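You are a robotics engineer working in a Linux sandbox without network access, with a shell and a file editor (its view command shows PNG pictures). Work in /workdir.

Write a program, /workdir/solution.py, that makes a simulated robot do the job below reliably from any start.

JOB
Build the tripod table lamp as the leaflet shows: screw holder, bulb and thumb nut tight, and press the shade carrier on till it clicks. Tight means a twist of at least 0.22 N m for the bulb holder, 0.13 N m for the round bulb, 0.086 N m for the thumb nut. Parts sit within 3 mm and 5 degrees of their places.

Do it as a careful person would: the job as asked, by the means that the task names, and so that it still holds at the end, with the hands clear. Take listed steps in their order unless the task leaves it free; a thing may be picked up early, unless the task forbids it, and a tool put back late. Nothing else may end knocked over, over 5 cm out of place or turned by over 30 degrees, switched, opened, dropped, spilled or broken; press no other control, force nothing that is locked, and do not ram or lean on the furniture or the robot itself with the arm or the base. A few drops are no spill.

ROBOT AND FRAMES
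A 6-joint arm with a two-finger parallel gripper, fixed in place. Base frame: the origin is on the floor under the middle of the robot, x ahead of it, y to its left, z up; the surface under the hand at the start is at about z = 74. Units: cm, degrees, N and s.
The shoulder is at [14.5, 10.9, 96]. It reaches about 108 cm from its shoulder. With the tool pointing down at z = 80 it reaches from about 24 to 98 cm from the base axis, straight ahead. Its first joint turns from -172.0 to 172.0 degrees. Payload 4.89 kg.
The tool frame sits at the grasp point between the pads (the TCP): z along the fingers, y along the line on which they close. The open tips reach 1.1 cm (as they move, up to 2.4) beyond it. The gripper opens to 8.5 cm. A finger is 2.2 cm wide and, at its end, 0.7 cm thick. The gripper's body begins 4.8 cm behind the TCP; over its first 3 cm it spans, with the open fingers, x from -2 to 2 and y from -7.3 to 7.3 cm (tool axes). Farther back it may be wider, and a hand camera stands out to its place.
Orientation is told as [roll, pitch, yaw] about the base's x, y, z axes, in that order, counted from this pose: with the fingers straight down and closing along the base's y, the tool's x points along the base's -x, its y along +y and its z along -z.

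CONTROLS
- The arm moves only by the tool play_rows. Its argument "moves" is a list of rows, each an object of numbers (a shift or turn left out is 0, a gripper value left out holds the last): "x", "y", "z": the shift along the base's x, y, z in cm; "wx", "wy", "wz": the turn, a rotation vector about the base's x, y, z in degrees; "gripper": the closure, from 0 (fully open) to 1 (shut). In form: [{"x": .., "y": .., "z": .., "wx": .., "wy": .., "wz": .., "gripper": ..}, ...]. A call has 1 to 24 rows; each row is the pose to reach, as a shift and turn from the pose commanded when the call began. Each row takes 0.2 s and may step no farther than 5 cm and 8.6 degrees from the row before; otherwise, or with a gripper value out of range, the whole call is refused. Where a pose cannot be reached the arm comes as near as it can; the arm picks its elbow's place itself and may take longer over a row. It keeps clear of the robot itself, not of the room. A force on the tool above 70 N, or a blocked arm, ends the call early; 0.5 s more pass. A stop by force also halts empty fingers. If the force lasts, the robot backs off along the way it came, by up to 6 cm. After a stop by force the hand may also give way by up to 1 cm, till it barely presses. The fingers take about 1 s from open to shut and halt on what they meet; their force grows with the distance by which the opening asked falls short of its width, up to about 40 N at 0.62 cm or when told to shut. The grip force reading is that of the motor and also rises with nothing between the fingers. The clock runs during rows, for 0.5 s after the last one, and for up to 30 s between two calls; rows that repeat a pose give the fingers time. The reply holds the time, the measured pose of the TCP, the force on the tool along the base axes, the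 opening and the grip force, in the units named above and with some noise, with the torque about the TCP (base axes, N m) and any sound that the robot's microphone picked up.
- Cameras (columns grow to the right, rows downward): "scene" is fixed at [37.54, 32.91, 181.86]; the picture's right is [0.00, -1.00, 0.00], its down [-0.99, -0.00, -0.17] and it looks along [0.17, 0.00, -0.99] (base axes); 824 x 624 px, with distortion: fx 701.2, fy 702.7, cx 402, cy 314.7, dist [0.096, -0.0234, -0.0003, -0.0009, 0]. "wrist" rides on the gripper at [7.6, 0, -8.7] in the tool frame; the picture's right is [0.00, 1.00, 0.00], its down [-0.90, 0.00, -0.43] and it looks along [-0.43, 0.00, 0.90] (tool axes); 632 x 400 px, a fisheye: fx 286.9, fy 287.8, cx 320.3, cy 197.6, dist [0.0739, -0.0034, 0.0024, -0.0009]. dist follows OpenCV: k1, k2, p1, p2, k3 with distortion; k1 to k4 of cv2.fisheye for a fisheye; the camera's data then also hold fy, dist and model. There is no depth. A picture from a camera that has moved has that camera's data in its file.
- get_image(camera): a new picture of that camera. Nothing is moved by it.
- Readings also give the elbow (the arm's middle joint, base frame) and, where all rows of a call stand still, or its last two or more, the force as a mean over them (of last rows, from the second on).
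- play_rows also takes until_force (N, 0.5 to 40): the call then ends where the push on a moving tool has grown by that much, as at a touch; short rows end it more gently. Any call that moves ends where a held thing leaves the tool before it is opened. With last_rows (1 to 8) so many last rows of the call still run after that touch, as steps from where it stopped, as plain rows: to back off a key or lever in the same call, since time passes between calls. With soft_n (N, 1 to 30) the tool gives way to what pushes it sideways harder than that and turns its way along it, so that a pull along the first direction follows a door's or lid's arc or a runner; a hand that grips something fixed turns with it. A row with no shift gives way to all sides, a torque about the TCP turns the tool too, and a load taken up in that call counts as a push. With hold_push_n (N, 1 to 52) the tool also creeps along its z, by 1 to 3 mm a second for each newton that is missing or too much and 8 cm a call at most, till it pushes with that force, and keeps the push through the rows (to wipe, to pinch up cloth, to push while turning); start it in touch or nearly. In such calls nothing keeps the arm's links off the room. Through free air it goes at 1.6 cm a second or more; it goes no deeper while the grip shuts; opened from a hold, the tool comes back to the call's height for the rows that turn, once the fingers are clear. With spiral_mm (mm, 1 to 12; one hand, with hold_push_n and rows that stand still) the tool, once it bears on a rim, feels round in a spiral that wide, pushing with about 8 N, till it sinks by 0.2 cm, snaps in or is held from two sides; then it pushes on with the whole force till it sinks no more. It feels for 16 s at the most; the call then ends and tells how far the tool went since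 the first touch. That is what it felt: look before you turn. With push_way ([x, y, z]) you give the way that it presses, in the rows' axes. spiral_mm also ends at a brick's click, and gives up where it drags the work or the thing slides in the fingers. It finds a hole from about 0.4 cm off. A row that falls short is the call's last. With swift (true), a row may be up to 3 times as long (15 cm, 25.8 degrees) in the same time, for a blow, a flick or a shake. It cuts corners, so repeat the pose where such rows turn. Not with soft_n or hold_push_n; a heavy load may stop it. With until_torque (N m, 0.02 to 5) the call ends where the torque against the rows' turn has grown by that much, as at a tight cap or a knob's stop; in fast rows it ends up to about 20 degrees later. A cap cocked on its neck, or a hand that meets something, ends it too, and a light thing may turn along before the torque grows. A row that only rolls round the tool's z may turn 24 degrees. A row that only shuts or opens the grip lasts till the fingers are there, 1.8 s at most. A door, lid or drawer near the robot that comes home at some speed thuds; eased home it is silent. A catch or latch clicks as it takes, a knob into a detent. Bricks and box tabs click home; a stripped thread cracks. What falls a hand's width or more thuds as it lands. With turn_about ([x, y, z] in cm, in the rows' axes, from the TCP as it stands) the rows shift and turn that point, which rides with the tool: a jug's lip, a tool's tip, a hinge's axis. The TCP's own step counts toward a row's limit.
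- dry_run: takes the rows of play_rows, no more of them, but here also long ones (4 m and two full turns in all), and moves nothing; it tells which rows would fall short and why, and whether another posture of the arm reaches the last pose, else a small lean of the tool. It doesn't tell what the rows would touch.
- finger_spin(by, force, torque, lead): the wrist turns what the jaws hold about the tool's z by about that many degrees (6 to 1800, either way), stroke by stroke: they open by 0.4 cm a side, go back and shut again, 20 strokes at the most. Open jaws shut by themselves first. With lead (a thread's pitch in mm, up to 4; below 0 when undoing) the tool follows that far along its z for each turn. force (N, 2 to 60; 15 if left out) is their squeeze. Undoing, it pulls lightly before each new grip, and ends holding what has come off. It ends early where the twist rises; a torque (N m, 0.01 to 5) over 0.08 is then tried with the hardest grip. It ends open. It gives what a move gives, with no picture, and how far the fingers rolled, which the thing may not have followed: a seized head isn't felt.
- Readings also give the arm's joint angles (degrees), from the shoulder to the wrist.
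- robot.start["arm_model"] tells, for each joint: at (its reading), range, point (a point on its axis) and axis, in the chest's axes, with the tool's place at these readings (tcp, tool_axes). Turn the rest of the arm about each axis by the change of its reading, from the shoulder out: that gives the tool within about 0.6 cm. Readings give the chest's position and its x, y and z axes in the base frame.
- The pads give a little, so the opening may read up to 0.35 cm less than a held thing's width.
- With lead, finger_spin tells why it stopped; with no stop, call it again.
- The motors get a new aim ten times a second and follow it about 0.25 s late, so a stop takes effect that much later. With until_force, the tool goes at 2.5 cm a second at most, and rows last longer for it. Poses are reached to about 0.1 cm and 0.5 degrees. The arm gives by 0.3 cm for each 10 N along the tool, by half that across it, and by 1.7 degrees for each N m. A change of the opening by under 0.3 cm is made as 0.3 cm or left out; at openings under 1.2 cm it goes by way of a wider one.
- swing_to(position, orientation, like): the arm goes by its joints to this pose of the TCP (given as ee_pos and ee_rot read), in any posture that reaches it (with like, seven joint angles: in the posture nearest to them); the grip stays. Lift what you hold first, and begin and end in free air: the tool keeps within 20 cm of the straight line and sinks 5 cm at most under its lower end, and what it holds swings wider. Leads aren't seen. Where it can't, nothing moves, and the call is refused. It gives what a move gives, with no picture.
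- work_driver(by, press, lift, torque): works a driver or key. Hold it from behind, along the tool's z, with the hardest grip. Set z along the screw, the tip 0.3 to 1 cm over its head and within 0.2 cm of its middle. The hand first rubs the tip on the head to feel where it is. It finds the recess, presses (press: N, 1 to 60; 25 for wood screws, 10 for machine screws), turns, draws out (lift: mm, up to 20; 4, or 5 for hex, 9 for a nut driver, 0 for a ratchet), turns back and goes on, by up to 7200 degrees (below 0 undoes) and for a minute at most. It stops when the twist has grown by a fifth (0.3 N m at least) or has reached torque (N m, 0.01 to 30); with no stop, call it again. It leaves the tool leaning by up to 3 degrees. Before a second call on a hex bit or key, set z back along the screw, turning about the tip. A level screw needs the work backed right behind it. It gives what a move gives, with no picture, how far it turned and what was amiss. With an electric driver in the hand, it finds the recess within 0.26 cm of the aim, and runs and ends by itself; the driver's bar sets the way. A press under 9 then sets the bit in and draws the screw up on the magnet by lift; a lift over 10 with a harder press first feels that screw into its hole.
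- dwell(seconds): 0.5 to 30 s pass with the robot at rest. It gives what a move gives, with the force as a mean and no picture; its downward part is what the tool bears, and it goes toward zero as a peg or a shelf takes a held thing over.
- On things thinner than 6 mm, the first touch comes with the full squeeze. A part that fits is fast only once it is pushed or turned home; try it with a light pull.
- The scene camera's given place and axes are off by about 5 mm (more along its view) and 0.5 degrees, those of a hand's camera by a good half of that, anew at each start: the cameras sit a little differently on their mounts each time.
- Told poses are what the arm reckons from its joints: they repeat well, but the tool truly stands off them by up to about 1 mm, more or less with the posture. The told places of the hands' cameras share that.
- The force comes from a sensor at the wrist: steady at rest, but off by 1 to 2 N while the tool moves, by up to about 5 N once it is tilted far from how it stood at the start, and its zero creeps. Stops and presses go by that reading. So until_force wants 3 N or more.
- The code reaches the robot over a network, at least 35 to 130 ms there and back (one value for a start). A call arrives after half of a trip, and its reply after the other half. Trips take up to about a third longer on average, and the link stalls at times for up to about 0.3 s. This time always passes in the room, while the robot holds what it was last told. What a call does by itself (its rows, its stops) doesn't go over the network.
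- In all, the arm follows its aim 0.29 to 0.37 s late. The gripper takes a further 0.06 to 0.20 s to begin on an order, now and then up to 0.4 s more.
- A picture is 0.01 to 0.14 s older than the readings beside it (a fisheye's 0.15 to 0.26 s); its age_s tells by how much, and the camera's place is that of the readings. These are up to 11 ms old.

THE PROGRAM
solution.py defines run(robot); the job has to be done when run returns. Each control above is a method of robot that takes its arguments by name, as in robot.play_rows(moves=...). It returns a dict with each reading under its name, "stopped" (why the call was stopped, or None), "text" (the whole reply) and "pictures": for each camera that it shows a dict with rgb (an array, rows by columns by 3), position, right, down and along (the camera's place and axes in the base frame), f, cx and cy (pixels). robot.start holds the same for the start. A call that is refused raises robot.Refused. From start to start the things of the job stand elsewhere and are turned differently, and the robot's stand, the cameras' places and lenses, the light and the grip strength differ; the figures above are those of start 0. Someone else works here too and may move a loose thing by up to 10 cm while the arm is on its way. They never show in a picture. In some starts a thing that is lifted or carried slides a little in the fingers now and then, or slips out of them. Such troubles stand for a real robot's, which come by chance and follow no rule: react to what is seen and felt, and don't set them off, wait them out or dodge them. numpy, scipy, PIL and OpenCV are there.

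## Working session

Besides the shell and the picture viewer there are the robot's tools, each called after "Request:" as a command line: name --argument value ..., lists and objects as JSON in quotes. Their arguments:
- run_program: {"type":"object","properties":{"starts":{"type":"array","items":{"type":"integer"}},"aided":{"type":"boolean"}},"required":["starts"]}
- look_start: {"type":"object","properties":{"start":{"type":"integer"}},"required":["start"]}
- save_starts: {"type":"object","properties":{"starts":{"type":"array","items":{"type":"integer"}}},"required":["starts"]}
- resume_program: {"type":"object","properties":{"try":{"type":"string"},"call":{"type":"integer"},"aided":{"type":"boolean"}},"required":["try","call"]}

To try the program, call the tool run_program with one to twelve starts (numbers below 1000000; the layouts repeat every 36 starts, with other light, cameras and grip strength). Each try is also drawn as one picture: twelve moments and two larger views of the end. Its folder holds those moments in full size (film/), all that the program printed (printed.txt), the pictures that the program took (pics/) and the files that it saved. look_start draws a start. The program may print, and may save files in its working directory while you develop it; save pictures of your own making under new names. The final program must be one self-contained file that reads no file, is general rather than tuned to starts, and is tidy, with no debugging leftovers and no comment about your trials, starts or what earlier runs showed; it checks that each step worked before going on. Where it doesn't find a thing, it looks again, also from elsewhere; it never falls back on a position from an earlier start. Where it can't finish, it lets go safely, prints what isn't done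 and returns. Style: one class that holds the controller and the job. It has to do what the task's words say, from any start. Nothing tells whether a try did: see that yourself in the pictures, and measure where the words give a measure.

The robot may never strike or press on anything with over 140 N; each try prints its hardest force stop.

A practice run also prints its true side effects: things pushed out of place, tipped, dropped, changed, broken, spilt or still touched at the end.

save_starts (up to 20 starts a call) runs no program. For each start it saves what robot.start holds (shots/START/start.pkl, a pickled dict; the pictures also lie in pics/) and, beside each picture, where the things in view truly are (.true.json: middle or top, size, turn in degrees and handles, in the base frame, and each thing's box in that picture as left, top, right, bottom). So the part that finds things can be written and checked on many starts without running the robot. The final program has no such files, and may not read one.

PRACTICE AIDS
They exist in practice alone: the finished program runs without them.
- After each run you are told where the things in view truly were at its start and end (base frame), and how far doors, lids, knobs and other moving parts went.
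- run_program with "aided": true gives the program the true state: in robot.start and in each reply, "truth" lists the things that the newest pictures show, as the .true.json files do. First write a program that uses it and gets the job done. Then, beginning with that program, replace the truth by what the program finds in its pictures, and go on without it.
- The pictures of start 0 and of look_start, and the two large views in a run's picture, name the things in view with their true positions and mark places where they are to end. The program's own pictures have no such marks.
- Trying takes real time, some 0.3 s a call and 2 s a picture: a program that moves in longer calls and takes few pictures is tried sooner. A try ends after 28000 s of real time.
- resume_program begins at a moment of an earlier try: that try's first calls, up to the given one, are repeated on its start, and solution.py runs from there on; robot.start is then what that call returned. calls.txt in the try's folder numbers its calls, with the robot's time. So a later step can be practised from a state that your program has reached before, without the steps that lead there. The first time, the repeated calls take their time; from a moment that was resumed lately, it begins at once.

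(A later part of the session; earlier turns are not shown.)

```bash
cd /workdir && ls && wc -l src/*.py && cat mk.sh
```

```text
__pycache__
build.py
mk.sh
pics
runs
shots
solution.py
src
start0
tmp
   102 src/a_base.py
   268 src/b_shapes.py
   452 src/c_vision.py
   161 src/d_arm.py
   194 src/e_grasps.py
  1013 src/f_job.py
  2190 total
#!/bin/bash
# ./mk.sh [dev [extra files]] : builds solution.py
cd /workdir; S="src/a_base.py src/b_shapes.py src/c_vision.py src/d_arm.py src/e_grasps.py src/f_job.py"
if [ "$1" = dev ]; then shift; cat $S tmp/x_dev.py "$@" > solution.py; else cat $S > solution.py; fi
python3 -m py_compile solution.py && wc -l solution.py
```

```bash
cd /workdir && cat src/f_job.py
```

```text
# ---------------------------------------------------------------- the controller and the job

TABLE_LEVEL = 74.0
KIT = {"foot": 1, "shade": 1, "leg": 3, "hub": 1, "holder": 1, "stand": 1, "bulb": 1, "carrier": 1, "nut": 1}
STACK = ("hub", "holder", "bulb", "carrier", "shade", "nut")
ROW_KEYS = ("x", "y", "z", "wx", "wy", "wz")
BARE, SCANT, AMPLE = 0.15, 0.35, 1.5
FOOT_ERRORS = ((0, 0, 0), (0.5, 0, 6), (-0.5, 0, -6), (0, 0.5, 0), (0, -0.5, 0))


class LampBuilder:
    """Drives the arm and builds the lamp. A step that fails raises RuntimeError and is tried again."""

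    def __init__(self, robot):
        self.robot, self.troubles = robot, (RuntimeError, ValueError, LookupError, robot.Refused)
        self.arm = arm_layout(robot.start)
        self.level = TABLE_LEVEL
        self.mount, self.calibrated, self.colour = frame(), False, None
        self.field = self.table = None
        self.things, self.built, self.barred, self.fallen = [], [], [], set()
        self.held = self.hold = self.doubted = None
        self.surveys = 0
        self.read(robot.start)

    # ------------------------------------------------------------ moving

    def read(self, reply):
        self.reply = reply
        self.tool = frame(Rotation.from_euler("xyz", reply["ee_rot"], degrees=True).as_matrix() @ TOOL_DOWN, reply["ee_pos"])
        self.joints = np.delete(reply["joint angles"], 2)
        self.gap = reply["finger_gap"]
        if self.held:
            self.put(self.held, self.tool @ inverse(self.hold["pose"]))

    def check_hold(self):
        if self.held and (self.gap < self.hold["empty"] or "left the tool" in (self.reply["stopped"] or "")):
            thing, self.held = self.held, None
            self.lose(thing, "slipped out of the fingers")

    def follow(self, poses, **options):
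        """Plays tool poses in turn. Returns False if a touch that was asked for ended the move."""
        poses = [pose for a, b in zip([self.tool] + poses, poses) for pose in straight(a, b, 4.5)]
        for first in range(0, len(poses), 23):
            batch = poses[first:first + 23]
            rows = [dict(zip(ROW_KEYS, map(float, difference(self.tool, pose)))) for pose in batch]
            self.read(self.robot.play_rows(moves=rows + rows[-1:], **options))
            self.check_hold()
            if "blocked" in (self.reply["stopped"] or ""):
                self.barred.append(self.tool)
            elif self.reply["stopped"] and options:
                return False
            if self.reply["stopped"] or not alike(self.tool, batch[-1], 1.2, 4):
                raise RuntimeError(f"a move ended short ({self.reply['stopped'] or 'out of reach'})")
        return True

    def line(self, goal, step=2.0, **options):
        return self.follow(straight(self.tool, goal, step), **options)

    def settle(self, goal):
        """Goes to a near pose and corrects what is left over."""
        for _ in range(3):
            self.line(goal, 1.0)
            if alike(self.tool, goal, 0.04, 0.35):
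                break

    def set_gap(self, gap):
        self.read(self.robot.play_rows(moves=[dict(gripper=float(np.clip(1 - gap / 8.5, 0, 1)))] * 2))

    def pause(self):
        self.read(self.robot.dwell(seconds=0.5))
        self.check_hold()

    def go(self, goal):
        path = self.route(goal)
        if path is None:
            raise RuntimeError("no free way for the arm")
        self.follow(path)

    # ------------------------------------------------------------ planning

    def all(self, kind):
        return [thing for thing in self.things if thing["kind"] == kind]

    def one(self, kind):
        """A part of this kind, a loose one if there is any."""
        found = sorted(self.all(kind), key=self.is_built)
        if not found:
            raise RuntimeError(f"the {kind} wasn't found")
        return found[0]

    def is_built(self, thing):
        return any(thing is other for other in self.built)

    def others(self, *left_out):
        return [thing for thing in self.things if not any(thing is other for other in left_out)]

    def clearance(self, spheres, things):
        """Least distance of spheres from the room's obstacles and from these parts."""
        points, radii = spheres[:, :3], spheres[:, 3]
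        least = 3.0
        if self.field is not None:
            cells = (points - [*AREA[0], self.level]).T
            least = min(least, (ndimage.map_coordinates(self.field, cells, order=1, mode="nearest") - radii).min())
        for thing in things:
            least = min(least, (part_distance(thing, points, radii + least) - radii).min())
        return least

    def room_at(self, joints, gap, things, load=None, floor=0.1):
        """Clearance of the whole arm; below zero also if it comes too near itself, or nearer to the table than `floor`."""
        if joints is None:
            return -np.inf
        spheres, leeway = robot_spheres(self.arm, joints, gap, load)
        leeway = min(leeway, (spheres[:, 2] - spheres[:, 3]).min() - self.level - floor)
        return min(leeway if leeway < 0 else np.inf, self.clearance(spheres, things))

    def room(self, stations, things, floor=0.1):
        """Least clearance over tool poses, each with its opening."""
        joints = [arm_joints(self.arm, tool) for tool, _ in stations]
        barred = any(alike(stations[0][0], tool, 1.0, 14) for tool in self.barred)
        least = -np.inf if barred or any(q is None for q in joints) else np.inf
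        for q, (_, gap) in zip(joints, stations):
            if least > 0:
                least = min(least, self.room_at(q, gap, things, floor=floor))
        return least

    def load(self):
        return placed_spheres(part(self.held["kind"], inverse(self.hold["pose"]))) if self.held else None

    def waypoints(self, goal):
        """Poses by which a move may go: over and behind its two ends, and high over the table between them."""
        for end in (self.tool, goal):
            outward = heading(bearing(end[:3, 3] - self.arm["base"]))
            aside = np.cross(Z, outward)
            yield from (backed(end, 7), shifted(end, 5 * Z))
            for height, shift in itertools.product((12, 21.5, 28, 35, 42), (0 * Z, -9 * outward, -18 * outward, 7 * outward,
                                                                           10 * aside, -10 * aside)):
                if self.level + height > end[2, 3] - 6:
                    yield shifted(end, shift + Z * max(self.level + height - end[2, 3], 0))
        first, last = (bearing(end[:3, 3] - self.arm["base"]) for end in (self.tool, goal))
        for azimuth, radius, height in itertools.product(np.linspace(first, last, 3), (40, 52, 66), (34, 45)):
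            yield self.lookout(azimuth, radius, 0, height)

    def route(self, goal):
        """Tool poses that lead to a goal over everything in the way, or None."""
        things, load = self.others(self.held), self.load()
        nodes = [self.joints] + [arm_joints(self.arm, pose) for pose in (goal, *self.waypoints(goal))]
        if nodes[1] is None:
            return None
        nodes = np.array([q for q in nodes if q is not None])
        spots = np.array([arm_chain(self.arm, q)[0][:3, 3] for q in nodes])

        @remembered
        def room(q):
            return self.room_at(q, self.gap, things, load, 1.0)

        def surcharge(a, b):
            """Nothing for ample room all the way, much for scant room; near a tight end less is asked."""
            charge = 0
            for q in joint_steps(nodes[a], nodes[b])[::-1]:
                ranges = np.linalg.norm(spots[:2] - arm_chain(self.arm, q)[0][:3, 3], axis=1)
                ends = np.array([room(nodes[0]), room(nodes[1])])
                if room(q) < min(0.5, *(ends - 0.2 + (0.04 + np.clip(-0.15 * ends, 0, 0.25)) * ranges)):
                    return np.inf
                charge = max(charge, 100 * (min(AMPLE, *(ends + 0.12 * ranges)) - room(q)))
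            return charge

        lengths = joint_distance(nodes, nodes[:, None]) + 12
        high = spots[:, 2] > self.level + (11 if self.held else 21)
        lengths[(cdist(spots[:, :2], spots[:, :2]) > 11) & ~np.outer(high, high)] = np.inf
        path = cheapest_path(lengths, surcharge)
        if path is None:
            return None
        steps = [q for a, b in zip(path, path[1:]) for q in joint_steps(nodes[a], nodes[b])]
        return thinned(self.tool, [arm_chain(self.arm, q)[0] for q in steps[:-1]] + [goal])

    def pick_room(self, thing, hold, things, floor=0.1):
        tool = thing["pose"] @ hold["pose"]
        room = self.room([(tool, hold["opening"]), (tool, hold["width"]), (backed(tool, 3), hold["opening"]),
                          (backed(tool, 6), hold["opening"]), (shifted(tool, 4 * Z), hold["width"])], things, floor)
        for gap in (hold["opening"], hold["width"] + 0.7) if room > 0 else ():
            hand = hand_spheres(round(gap, 1))
            if (shape_distance(SHAPES[thing["kind"]], apply(hold["pose"], hand[:, :3])) - hand[:, 3]).min() < 0.05:
                return -np.inf
        return room

    def plan(self, thing, holds, goals=(), lift=0, things=None, least=SCANT):
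        """The best pair of a hold and one of the goals, as (hold, goal's index), or None."""
        things = [other for other in (self.things if things is None else things) if other is not thing]

        @remembered
        def strain(tool):
            joints = arm_joints(self.arm, tool) if tool[2, 2] < 0.1 else None
            return np.inf if joints is None else (joints[5] / 250) ** 2 + max(30 - joints[2], 0) / 30

        @remembered
        def pick_room(i):
            return self.pick_room(thing, holds[i], things)

        @remembered
        def place_room(tool, over, width):
            return self.room([(tool, width + 0.8), (over, width), (backed(tool, 3), width + 0.8),
                              (backed(tool, 7), width + 0.8)], things)

        options = []
        for i, hold in enumerate(holds):
            cost = hold["cost"] + strain(thing["pose"] @ hold["pose"])
            if cost < np.inf:
                options += [(cost + strain(goal @ hold["pose"]), i, j) for j, goal in enumerate(goals)] or [(cost, i, None)]
        best, choice = -np.inf, None
        for cost, i, j in sorted(options, key=lambda option: option[0]):
            if 2 * AMPLE - cost <= best:
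                break
            room = min(AMPLE, pick_room(i))
            if room > least and room + AMPLE - cost > best:
                there = AMPLE if j is None else min(AMPLE, place_room(
                    goals[j] @ holds[i]["pose"], above(thing["kind"], goals[j], holds[i], lift), holds[i]["width"]))
                if there > min(least, SCANT) and room + there - cost > best:
                    best, choice = room + there - cost, (holds[i], j)
        return choice

    # ------------------------------------------------------------ looking

    def look(self):
        self.pause()
        view = make_view(self.robot.get_image(camera="wrist")["pictures"]["wrist"], self.tool, self.gap)
        aim(view, self.mount, 0.1 if self.calibrated else 0.8)
        if self.colour is not None:
            develop(view, self.colour)
        return view

    def lookout(self, azimuth, radius, roll, height=36):
        """A tool pose from which the camera overlooks the table."""
        return frame(leaning(azimuth, 6, roll), self.arm["base"] * [1, 1, 0] + heading(azimuth) * radius + Z * (self.level + height))

    def tour(self, poses):
        """Pictures from those of the poses that the arm can safely reach."""
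        views = []
        for pose in poses:
            clear = self.room_at(arm_joints(self.arm, pose), self.gap, self.others(self.held), self.load()) > AMPLE
            path = self.route(pose) if clear else None
            if path:
                self.follow(path)
                if not self.held and self.gap < 8 and self.room_at(self.joints, 8.5, self.things) > AMPLE:
                    self.set_gap(8.5)
                views.append(self.look())
                if self.held:
                    blot(views[-1], views[-1]["mask"], placed_spheres(self.held))
        return views

    def chart(self, views, guessed=()):
        heights, self.table = obstacle_heights(views, [*self.others(self.held), *guessed], self.level, self.arm["base"])
        self.field = distance_field(heights)

    def survey(self):
        """Looks over the table from near the robot and from farther out, finds the parts and charts the rest."""
        shift = (0, 6, -5, 3)[self.surveys % 4]
        self.surveys += 1
        views = self.tour([self.lookout(azimuth - abs(shift), 46, 4 * shift) for azimuth in (70, 45, 20, -5)])
        if self.colour is None and views:
            self.colour = table_colour(views, self.level)
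            for view in views:
                develop(view, self.colour)
            self.chart(views)
        views += self.tour([self.lookout(azimuth + shift, 62 + shift, 80 * (-1) ** i, 34 + 4 * bool(self.built))
                            for i, azimuth in enumerate(range(-10, 101, 12))])
        if len(views) < 3:
            raise RuntimeError("too few places to look from")
        if not self.calibrated:
            self.find_camera(views)
            self.chart(views)
            views += self.calibrate(views)
        self.find_parts(views)
        self.chart(views)

    def find_camera(self, views):
        """A first correction of the camera's mount from how the foot shows; finds the tall parts with it."""
        results = []
        for foot in proposals("foot", colour_slices(views, self.level), self.level, 4):
            for view in views:
                aim(view, self.mount, 0.8)
            near = best_views(foot, views, 10)
            if len(near) > 2:
                face_sockets(foot, near)
                change = adjust([foot], near, *resting_slack(foot), (1.5, 1.2, 0.8, 0.5, 0.3, 0.2), (), MOUNT_SLACK)
                results.append((score([foot], near), change, foot))
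        merit, change, foot = max(results, key=lambda result: result[0], default=(0, None, None))
        if merit < SEEN:
            raise RuntimeError("the foot wasn't found")
        self.mount = self.mount @ change
        for view in views:
            aim(view, self.mount, 0.4)
        self.things = [foot] + detect("shade", 1, views, colour_slices(views, self.level), self.level, [foot])

    def close_views(self, spot, ranges, ways):
        """Pictures of a spot with the hand rolled, tilted and turned aside in these ways, each from as near as is safe."""
        azimuth, views = bearing(spot - self.arm["base"]), []
        for roll, tilt, side in ways:
            rot = leaning(azimuth + side, tilt, roll)
            poses = [frame(rot, spot - rot @ (CAMERA_PLACE + unit([-0.25, 0, 0.97]) * far)) for far in ranges]
            views += self.tour([pose for pose in poses if self.room([(pose, self.gap)], self.others(self.held)) > 2.5][:1])
< truncated lines 301-716 >
...---------- the lamp's place

    def lamp_at(self, pose):
        """Copies of the foot and all that is built on it, with the foot at this pose."""
        foot = self.one("foot")
        return [part(thing["kind"], pose @ inverse(foot["pose"]) @ thing["pose"]) for thing in self.group(foot)]

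    def move_foot(self, suits, yaws):
        """Sees to it that the foot stands at a pose that `suits` accepts."""
        foot = self.one("foot")
        for tries in itertools.count():
            if suits(foot["pose"]):
                return
            if tries == 3:
                raise RuntimeError("the foot doesn't come to stand right")
            self.carry_foot(*self.foot_move(suits, yaws))

    def foot_move(self, suits, yaws):
        """The least move of the foot to a pose that suits, also if it turns out a little off: hold, pose and lift."""
        foot = self.one("foot")
        start, loose = foot["pose"], self.others(foot, *self.built)
        plate = placed_spheres(foot)[placed_spheres(foot)[:, 2] < self.level + 2]
        ways = [spot - start[:3, 3] for spot in self.spots(start[:3, 3], 10.5, loose, (48, 80))]
        nudges = [2.5 * heading(azimuth) for azimuth in range(0, 360, 45)]
        ways += [way for way in nudges if self.clearance(plate + np.r_[way, 0], loose) > 0]
        options = []
        for way in [0 * Z, *ways]:
            sweep = np.vstack([plate + np.r_[step, 0] for step in np.linspace(0 * Z, way, 12)[1:]])
            rises = (rise for rise in (0, 2.7, 4.2, 6.2) if not way.any() or self.clearance(sweep + [0, 0, rise, 0], loose) > 0)
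            for rise in itertools.islice(rises, 1):
                options += [(np.linalg.norm(way) / 8 + rise / 2 + abs(yaw) / 120, 1.8 + rise,
                             frame(turn(Z, yaw) @ start[:3, :3], start[:3, 3] + way)) for yaw in yaws]
        for errors in (FOOT_ERRORS, FOOT_ERRORS[:1]):
            for _, lift, pose in sorted(options, key=lambda option: option[0]):
                if all(suits(pose @ frame(turn(Z, yaw), (x, y, 0))) for x, y, yaw in errors):
                    holds = [hold for hold in grasps(foot, True)
                             if self.in_reach(shifted(start @ hold["pose"], lift * Z), shifted(pose @ hold["pose"], lift * Z))]
                    choice = self.plan(foot, holds, [pose], lift, loose)
                    if choice:
                        return choice[0], pose, lift
        raise RuntimeError("there is no good place for the lamp")

    def in_reach(self, start, end):
        """Whether the tool can go straight from one pose to another without a jump of the arm."""
        joints = [arm_joints(self.arm, pose) for pose in [start] + straight(start, end, 3)]
        return all(q is not None for q in joints) and abs(np.diff(joints, axis=0)).max(initial=0) < 30

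    def carry_foot(self, hold, pose, lift):
        """Lifts the foot by its rod, just clear of what is in the way, and sets it down at a pose."""
        foot = self.one("foot")
        try:
            self.pick(foot, hold, lift)
            self.line(shifted(pose @ self.hold["pose"], lift * Z), 1.5)
        finally:
            if self.held is foot:
                self.feel((pose[2, 3] - foot["pose"][2, 3] - 1.0) * Z, 11)
                self.let_go(hold["opening"])
            self.put(foot, frame(turn(Z, bearing(foot["pose"][:3, 0])), [*foot["pose"][:2, 3], pose[2, 3]]))
        views = [self.look(), *self.close_views(centre(foot), (22, 26, 30), ((0, 25, 0),))]
        if not self.find_turn(foot, views, 0.4):
            raise RuntimeError("the foot isn't where it was put")

    def site_suits(self, pose):
        """Whether all remaining parts can be fetched and fitted with the foot at this pose."""
        spot = pose[:3, 3]
        if not 50 < np.linalg.norm((spot - self.arm["base"])[:2]) < 77:
            return False
        if self.clearance(np.array([[*(spot + Z * height), 10.5] for height in (20, 27, 34)]), []) < AMPLE:
            return False
        things, stages = self.others(self.one("foot"), *self.built) + self.lamp_at(pose), []
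        for thing in map(self.one, STACK):
            if not self.is_built(thing):
                seat = SEATS[thing["kind"]]
                stages.append((thing, seat, things))
                base = next(other["pose"] for other in things if other["kind"] == seat.base)
                fitted = part(thing["kind"], base @ seat_poses(thing["kind"], seat)[0] @ frame(pos=-seat.travel * Z))
                things = [fitted if other is thing else other for other in things]
        return all(self.seat_plan(*stage) for stage in reversed(stages))

    # ------------------------------------------------------------ the steps

    def fit_leg(self, number):
        if len(self.built) >= number:
            return
        legs = [leg for leg in self.all("leg") if not self.is_built(leg)]
        if not legs:
            raise RuntimeError("a leg wasn't found")
        leg = max(legs, key=lambda leg: (bool(leg.get("askew")), bool(self.plan(leg, grasps(leg, True)))))
        self.make_ready(leg)
        loose = self.others(self.one("foot"), *self.built)
        self.move_foot(lambda pose: self.seat_plan(leg, SEATS["leg"], loose + self.lamp_at(pose)), range(-160, 180, 20))
        place = self.insert(leg, SEATS["leg"])
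        self.built.append(leg)
        leg["surface"] = WOOD_ON_WOOD
        self.release(leg, place)

    def choose_site(self):
        for kind in STACK:
            self.make_ready(self.one(kind))
        self.move_foot(self.site_suits, [0])

    def straighten(self, leg):
        """Pinches a standing leg's faces, which sets it upright in its socket, and pushes it home."""
        choice = self.plan(leg, standing_leg_grasps(leg), least=BARE)
        if not choice:
            raise RuntimeError("there is no room to straighten a leg")
        self.approach(leg, choice[0])
        self.grip(leg, choice[0]["width"])
        self.feel(-1.2 * Z, 7)
        self.let_go(2.6, 7)

    def sight_legs(self):
        """Measures from several sides how the tripod is turned, as carrier and shade have to line up with it."""
        foot = self.one("foot")
        views = self.close_views(foot["pose"][:3, 3] + 4 * Z, (22, 26, 30, 35),
                                 ((0, 25, -60), (0, 45, -45), (0, 40, 0), (0, 45, 45), (0, 25, 60)))
        if len(views) > 1:
            self.refit(foot, views, (foot["pose"], (0.4, 0.4, 0.08, 0, 0, 3)))

    def fit(self, kind):
        thing = self.one(kind)
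        if not self.is_built(thing):
            self.make_ready(thing)
            if kind == "hub":
                for leg in self.all("leg"):
                    self.straighten(leg)
            elif kind == "carrier":
                self.sight_legs()
            place = self.insert(thing, SEATS[kind])
            self.built.append(thing)
            if kind in THREADS:
                self.centre_on(thing, place)
            else:
                self.release(thing, place)
        elif kind in THREADS:
            choice = self.plan(thing, grasps(thing, True))
            if not choice:
                raise RuntimeError(f"there is no room to turn the {kind}")
            self.approach(thing, choice[0])
        if kind in THREADS:
            self.screw(thing)
        elif kind == "carrier":
            self.press(thing)

    def centre_on(self, thing, place):
        """Loosens the grip on a part that has just been set on, and puts the tool on that part's axis."""
        width, low = ROUND_GRIPS[thing["kind"]]
        tool = frame(leaning(bearing(-self.tool[:3, 0]), 0), thing["pose"][:3, 3] + Z * (low + finger_reach(width)))
        self.held, thing["pose"] = None, place
        self.set_gap(width + 1.0)
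        self.settle(tool)

    def screw(self, thing):
        """Spins a part down its thread, then tightens it to its twist."""
        kind = thing["kind"]
        pitch, seat = THREADS[kind][0], SEATS[kind]
        try:
            for _ in range(8):
                self.read(self.robot.finger_spin(by=1800, lead=pitch, torque=0.07, force=15))
                thing["turned"] = thing.get("turned", 0) + self.reply.get("fingers rolled", 0)
                stop = self.reply["stopped"]
                if stop and "twist" not in stop:
                    self.doubted = thing
                    raise RuntimeError(f"the {kind} doesn't screw on ({stop})")
                if stop and thing["turned"] / 360 * pitch / 10 > 0.8 * seat.travel:
                    break
            else:
                raise RuntimeError(f"the {kind} doesn't screw home")
            thing["pose"] = self.one(seat.base)["pose"] @ frame(pos=Z * (seat.height - seat.travel))
            self.tighten(thing)
            if kind == "nut":
                self.line_up(thing)
        finally:
            self.let_go(ROUND_GRIPS[kind][0] + 1.5)

    def twist_felt(self, readings):
        twists = []
        for _ in range(readings):
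            self.pause()
            twists.append(self.reply["ft_torque"][2])
        return np.mean(twists)

    def take_turn(self, thing):
        """Grips a screwed part anew with the wrist wound back and bears down on it; returns the idle twist."""
        width = ROUND_GRIPS[thing["kind"]][0]
        self.set_gap(width + 1.0)
        if self.joints[5] > 90:
            self.line(self.tool @ frame(turn(Z, -90)))
        self.settle(frame(leaning(bearing(-self.tool[:3, 0]) + self.joints[5] + 60, 0), thing["grip"]))
        idle = self.twist_felt(5)
        self.grip(thing, width)
        self.line(shifted(self.tool, -THREADS[thing["kind"]][2] * Z))
        return idle

    def tighten(self, thing):
        """Turns a part in small steps till it bears its twist."""
        kind, thing["grip"] = thing["kind"], self.tool[:3, 3]
        tight = THREADS[kind][1]
        for _ in range(4):
            idle = self.take_turn(thing)
            while self.joints[5] < 60:
                felt = self.reply["ft_torque"][2] - idle
                if felt > tight and self.twist_felt(4) - idle > tight:
                    return
                self.line(self.tool @ frame(turn(Z, 2.5 if felt > 0.6 * tight and kind != "nut" else 5)))
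        raise RuntimeError(f"the {kind} doesn't get tight")

    def line_up(self, nut):
        """Turns the tight nut on, which takes shade and carrier along, till the spokes stand between the legs.
        If the carrier rides up meanwhile, it is pushed home again."""
        shade, foot = self.one("shade"), self.one("foot")
        shade["pose"] = frame(turn(Z, bearing(shade["pose"][:3, 0])), [*self.tool[:2, 3], shade["pose"][2, 3]])
        for tries in range(12):
            if not self.find_turn(shade, [self.look()], 0.15):
                raise RuntimeError("the shade doesn't show")
            way = (bearing(shade["pose"][:3, 0]) - bearing(foot["pose"][:3, 0]) - SEAT_YAWS["shade"][0] + 3) % 120 - 3
            if shade["pose"][2, 3] > self.one("carrier")["pose"][2, 3] + SEATS["shade"].height + 0.25:
                self.feel(-1.0 * Z, 18)
                continue
            if way < 1.5 + tries / 8:
                return
            way = min(0.85 * way, 60) if way > 10 else way
            if self.joints[5] + way > 75:
                self.take_turn(nut)
            self.follow([self.tool @ frame(turn(Z, yaw)) for yaw in np.linspace(0, way, int(way / 3) + 2)[1:]])
            self.put(shade, shade["pose"] @ frame(turn(Z, -way)))
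        raise RuntimeError("the shade doesn't line up with the legs")

    def press(self, carrier):
        """Shuts the fingers round the carrier's stud, which sets it upright, and presses on its saddle till it clicks.
        Each new try is made across the last one."""
        across = carrier["across"] = 90 - carrier.get("across", 90)
        holds = [dict(grasp(leaning(azimuth, 0), Z * (SADDLE_TOP + 0.5), 1.0), opening=3.2) for azimuth in (across, across + 180)]
        upright = part("carrier", frame(turn(Z, bearing(carrier["pose"][:3, 0])), carrier["pose"][:3, 3]))
        choice = self.plan(upright, holds, things=self.others(carrier))
        if not choice:
            raise RuntimeError("there is no room to press the carrier")
        tool = upright["pose"] @ choice[0]["pose"]
        self.set_gap(3.2)
        self.go(backed(tool, 5))
        self.line(tool, 0.5, until_force=5)
        self.set_gap(1.0)
        idle, clicked = self.reply["wrist_force"][2], False
        while not clicked and self.reply["wrist_force"][2] - idle < 40 and self.tool[2, 3] > tool[2, 3] - 2.5:
            self.line(shifted(self.tool, -0.2 * Z))
            clicked = "snap" in str(self.reply.get("heard"))
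        for _ in range(3):
            self.line(shifted(self.tool, 0.8 * Z))
        self.line(backed(tool, 5), 1.0)
        if not clicked:
            raise RuntimeError("the carrier doesn't click on")
        height = SEATS["carrier"].height - SEATS["carrier"].travel
        carrier["pose"] = frame(upright["pose"][:3, :3], apply(self.one("holder")["pose"], height * Z))

    def rise(self):
        """Lifts the hand, and what it holds, straight up above the lamp's height, as far as there is room."""
        def room(pose):
            return self.room_at(arm_joints(self.arm, pose), self.gap, self.others(self.held))

        lowest = placed_spheres(self.held)[:, 2].min() if self.held else self.tool[2, 3]
        least = min(0, room(self.tool) - 0.2)
        poses = straight(self.tool, shifted(self.tool, max(self.level + 29.5 - lowest, 0) * Z), 1.5)
        self.follow(list(itertools.takewhile(lambda pose: room(pose) > least, poses)))

    def attempt(self, step):
        """Runs a step; after a failure it looks over the table again, empties the hand and tries anew."""
        for tries in range(12):
            try:
                if tries and step != self.survey:
                    self.rise()
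                    self.survey()
                    self.put_back()
                step()
                return True
            except self.troubles as trouble:
                print(f"Trouble: {trouble}.")
        return False

    def withdraw(self):
        """Puts down what the hand holds and lifts it clear of the table."""
        self.rise()
        self.put_back()
        self.go(self.lookout(bearing(self.tool[:3, 3] - self.arm["base"]), 48, 0, 38))

    def build(self):
        steps = [("finding the parts", self.survey), *((f"leg {n}", functools.partial(self.fit_leg, n)) for n in (1, 2, 3)),
                 ("placing the foot", self.choose_site), *((kind, functools.partial(self.fit, kind)) for kind in STACK)]
        while steps and self.attempt(steps[0][1]):
            steps.pop(0)
        try:
            self.withdraw()
        except self.troubles as trouble:
            print(f"Trouble: {trouble}.")
        print("Not done: " + ", ".join(name for name, _ in steps) + "." if steps else "The lamp is built.")


def run(robot):
    LampBuilder(robot).build()
```

```bash
cd /workdir && sed -n 296,520p src/f_job.py
```

```text
        azimuth, views = bearing(spot - self.arm["base"]), []
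        for roll, tilt, side in ways:
            rot = leaning(azimuth + side, tilt, roll)
            poses = [frame(rot, spot - rot @ (CAMERA_PLACE + unit([-0.25, 0, 0.97]) * far)) for far in ranges]
            views += self.tour([pose for pose in poses if self.room([(pose, self.gap)], self.others(self.held)) > 2.5][:1])
        return views

    def calibrate(self, views):
        """Corrects the camera's mount from close views of the foot, and returns those."""
        foot = self.one("foot")
        close = self.close_views(foot["pose"][:3, 3] + 4 * Z, (22, 26, 30, 35), (
            (-100, 15, 0), (-60, 30, -35), (0, 25, 0), (0, -8, 0), (60, 30, 35), (100, 15, 0), (155, 50, 0)))
        change = adjust([foot], close + best_views(foot, views, 6), *resting_slack(foot, level=0.06),
                        (0.6, 0.4, 0.3, 0.2, 0.15, 0.12), self.things, MOUNT_SLACK)
        shares = [agreement(foot, view, self.things) for view in close]
        if len(close) < 3 or any(share < SEEN and count > 30 for share, count in shares):
            raise RuntimeError("the foot isn't where it was seen")
        self.mount, self.calibrated = self.mount @ change, True
        for view in views + close:
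            aim(view, self.mount)
        return close

    def find_parts(self, views):
        """Checks the known parts against new views and searches for those that are missing."""
        loose = [thing for thing in self.others(self.held, *self.built) if thing["kind"] != "foot"]
        slices = functools.lru_cache(maxsize=None)(lambda: colour_slices(views, self.level))
        for foot in self.all("foot"):
            moved_away = not self.refit(foot, best_views(foot, views, 5))
            if moved_away:
                found = detect("foot", 1, views, slices(), self.level, [])
                if not found:
                    raise RuntimeError("the foot wasn't found again")
                self.put(foot, frame(foot["pose"][:3, :3], found[0]["pose"][:3, 3]))
            if moved_away or len(self.built) <= KIT["leg"]:
                self.find_turn(foot, best_views(foot, views, 4), 0.4)
        gone = [thing for thing in loose if thing.get("lost") or not self.refit(thing, best_views(thing, views, 5))]
        self.things = self.others(*gone)
        for kind, count in KIT.items():
            missing = count - sum(thing is not self.doubted for thing in self.all(kind))
            found = detect(kind, missing, views, slices(), self.level, self.others(self.held)) if missing else []
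            if kind not in self.fallen:
                self.things, missing, found = self.things + found, missing - len(found), []
            if missing:
                self.chart(views, found)
                self.search(found + suspects(kind, views, slices(), self.level, self.others(self.held) + found), missing, views)
            if len(self.all(kind)) > count:
                self.things = self.others(self.doubted)
                self.built = [thing for thing in self.built if thing is not self.doubted]
        self.doubted = None

    def search(self, guesses, missing, views):
        """Looks from close by at the places where missing parts may lie, any way up."""
        for guess in guesses:
            if missing:
                self.things.append(guess)
                try:
                    close = self.close_views(centre(guess), (21, 25, 30), ((-90, 10, 0), (0, 5, 0), (90, 10, 0), (150, 45, 0)))
                finally:
                    self.things.pop()
                merit, thing = identify(guess, close + best_views(guess, views, max(4 - len(close), 0)),
                                        self.others(self.held), self.level)
                if merit > FOUND:
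                    self.things.append(thing)
                    missing -= 1

    def lose(self, thing, trouble):
        """Gives up the step; a loose part will be searched for anew."""
        if thing["kind"] != "foot" and not self.is_built(thing):
            thing["lost"] = True
            self.fallen.add(thing["kind"])
        raise RuntimeError(f"the {thing['kind']} {trouble}")

    def group(self, thing):
        """A thing and what moves with it: the foot carries all that is built."""
        return [thing] + self.built * (thing["kind"] == "foot")

    def put(self, thing, pose):
        """Notes a thing's new pose."""
        change = pose @ inverse(thing["pose"])
        for member in self.group(thing):
            member["pose"] = change @ member["pose"]
        thing["pose"] = pose

    def refit(self, thing, views, freedom=None, least=SEEN):
        """Measures anew where a thing is; the farther from its old place, the more clearly it has to show there.
        False if the views show it in neither."""
        start, group = thing["pose"], self.group(thing)
        if not freedom and thing["kind"] == "foot":
            freedom = start, (0.4, 0.4, 0.08, 0, 0, 10 * (len(self.built) < KIT["leg"]))
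        before = score(group, views, self.things)
        adjust(group, views, *(freedom or resting_slack(thing, 0.5)), (0.5, 0.35, 0.25, 0.15, 0.12), self.things)
        after = score(group, views, self.things)
        if before > least and after + 0.1 - 0.2 * np.linalg.norm(difference(start, thing["pose"])[:3]) < before:
            self.put(thing, start)
        elif max(after, score([thing], views, self.things)) <= least:
            self.put(thing, start)
            return before > least
        return True

    def find_turn(self, thing, views, shift):
        """Measures anew a thing with three legs or spokes that may have turned by any angle."""
        start, trials = thing["pose"], []
        for yaw in range(-56, 60, 8):
            self.put(thing, start @ frame(turn(Z, yaw)))
            if self.refit(thing, views, (thing["pose"], (shift, shift, 0.08, 0, 0, 8))):
                own, whole = (score(members, views, self.things) for members in ([thing], self.group(thing)))
                trials.append((own + 0.15 * whole - abs(yaw) / 4000, thing["pose"]))
        self.put(thing, max(trials, key=lambda trial: trial[0], default=(0, start))[1])
        return bool(trials)

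    def pads(self):
        """The frame between the pads about which a held part can pivot."""
        return self.tool @ frame(pos=Z * (finger_reach(self.gap) - 0.8))

    def measure_hold(self, view):
        """Measures how the held part sits in the fingers, also if it has slid there."""
        thing, others, pads = self.held, self.others(self.held), self.pads()
        if thing["kind"] == "shade":
            self.find_turn(thing, [view], 0.1)
        lean, trials = 1.0 if thing["kind"] in ("leg", "bulb", "carrier") else 0.15, []
        for x, z, tilt in [(0, 0, 0), *itertools.product((0, -0.5, 0.5), (0, 0.5), (0, -8, 8))]:
            trial = part(thing["kind"], pads @ twist((x, 0, z, 0, tilt, 0)) @ inverse(pads) @ thing["pose"])
            slack = (0.4, 0.05, 0.3, 0.5, 6, 0.5) if trials else (0.1, 0.05, 0.04, lean / 2, lean, 0.4)
            adjust([trial], [view], pads, slack, (0.35, 0.25, 0.15, 0.12), others)
            trials.append((agreement(trial, view, others)[0] + 0.1 * (not trials), trial["pose"]))
            if trials[0][0] > 0.75:
                break
        merit, pose = max(trials, key=lambda trial: trial[0])
        if merit > SEEN:
            thing["pose"], self.hold["pose"] = pose, inverse(pose) @ self.tool

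    def measure_tip(self, view, rise):
        """Measures the hold once more, now that a touch has shown the part's lower end to be higher by `rise`."""
        thing = self.held
        sight = tip(thing) - view["pose"][:3, 3]
        beyond = rise - np.clip(rise, -0.06, 0.06)
        thing["pose"] = shifted(thing["pose"], sight * [1, 1, 0] * beyond / sight[2] + rise * Z)
        lean = 1.0 if thing["kind"] == "bulb" else 0.15
        adjust([thing], [view], frame(turn(Z, bearing(self.tool[:3, 1]) - 90), tip(thing)),
               (0.08, 0.06, 0.02, lean / 2, 3 * lean, lean), (0.25, 0.15, 0.12), self.others(thing))
        self.hold["pose"] = inverse(thing["pose"]) @ self.tool

    # ------------------------------------------------------------ handling

    def approach(self, thing, hold):
        """Looks at a part from close by and brings the open fingers round it."""
        if abs(self.gap - hold["opening"]) > 0.3:
            self.set_gap(hold["opening"])
        self.go(backed(thing["pose"] @ hold["pose"], 6))
        if not self.refit(self.one("foot") if self.is_built(thing) else thing, [self.look()]):
            self.lose(thing, "isn't where it was")
        tool = thing["pose"] @ hold["pose"]
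        if self.pick_room(thing, hold, self.others(*self.group(thing)), -0.05) < 0.1:
            raise RuntimeError(f"the {thing['kind']} doesn't lie as it seemed")
        self.line(backed(tool, 3))
        if not self.line(tool, 0.4, until_force=6):
            self.barred.append(tool)
            self.line(backed(tool, 6))
            self.lose(thing, "couldn't be reached, as the fingers met something")
        self.settle(tool)

    def grip(self, thing, width):
        """Shuts the fingers, gently on the bulb, and checks that the part is between them."""
        self.set_gap(width - 0.55 if thing["kind"] == "bulb" else 0)
        if not max(width - 0.4, 0.08) < self.gap < width + 0.3:
            self.let_go(width + 1.3)
            self.lose(thing, "isn't between the fingers")

    def pick(self, thing, hold, lift=4.0):
        self.approach(thing, hold)
        self.grip(thing, hold["width"])
        offset = (inverse(self.tool) @ thing["pose"] @ hold["pose"])[:3, 3] * [1, 0, 1]
        empty = self.gap - 0.25 if thing["kind"] == "bulb" else self.gap / 2
        self.held, self.hold = thing, dict(hold, pose=hold["pose"] @ frame(pos=-offset), empty=empty, rest=thing["pose"])
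        self.line(shifted(self.tool, lift * Z), 1.0)

    def let_go(self, gap, back=6.0):
        self.held = None
        self.set_gap(gap)
        self.line(backed(self.tool, back), 1.0)

    def set_down(self, goal):
        """Puts the held part on the table."""
        thing = self.held
        self.go(shifted(goal @ self.hold["pose"], 4 * Z))
        self.measure_hold(self.look())
        tool = goal @ self.hold["pose"]
        self.line(shifted(tool, 2 * Z), 1.0)
        self.feel(tool[:3, 3] - self.tool[:3, 3] - 0.4 * Z)
        self.let_go(self.hold["width"] + 1.2)
        thing["pose"], thing["askew"] = goal, False
        if not self.refit(thing, [self.look()]):
            self.lose(thing, "didn't stay where it was put")

    def put_back(self):
        """Returns what the hand holds to where it was taken from."""
        if self.held:
            self.set_down(self.hold["rest"])

    def spots(self, start, radius, things, reach=(40, 78)):
        """Places on the table with so much free room round them, nearest to `start` first."""
        cells = grid(1.0, self.level + 1)[::2, ::2][ndimage.distance_transform_edt(self.table)[::2, ::2] > radius]
        ranges = np.linalg.norm((cells - self.arm["base"])[:, :2], axis=1)
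        cells = cells[(ranges > reach[0]) & (ranges < reach[1])].astype(float)
        for thing in things:
            cells = cells[distances_to(thing, cells) > radius + 0.5]
        return cells[np.argsort(np.linalg.norm((cells - start)[:, :2], axis=1))] * [1, 1, 0] + Z * start[2]

    def next_goals(self, thing):
        """Where a final hold has to take a part next, as far as that is settled, and how high over that it comes."""
        kind = thing["kind"]
        if upset(thing):
            spot = np.r_[centre(thing)[:2], self.level]
            there = resting(kind, next_rests(thing)[0][0], bearing(self.arm["base"] - spot), spot)
            return [there["pose"] @ twin for twin in twins(kind)], 4
        seat = STAND_SEAT if kind == "bulb" and lies(thing) else SEATS[kind]
        if seat is STAND_SEAT or self.is_built(self.one(seat.base)):
            base, poses = self.free_seats(kind, seat, self.things)
            return [base @ pose for pose in poses], seat.looks[0]
        return (), 0

    def places(self, thing, others, shunned):
        """A resting part at free places from which it could be taken with a final hold, near and open ones first."""
        middle, radius = centre(thing), max(part_box(thing["kind"])[1][:2 + lies(thing)])
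        spots = [spot for spot in [middle, *self.spots(middle, radius + 2.5, others)[::2]]
```

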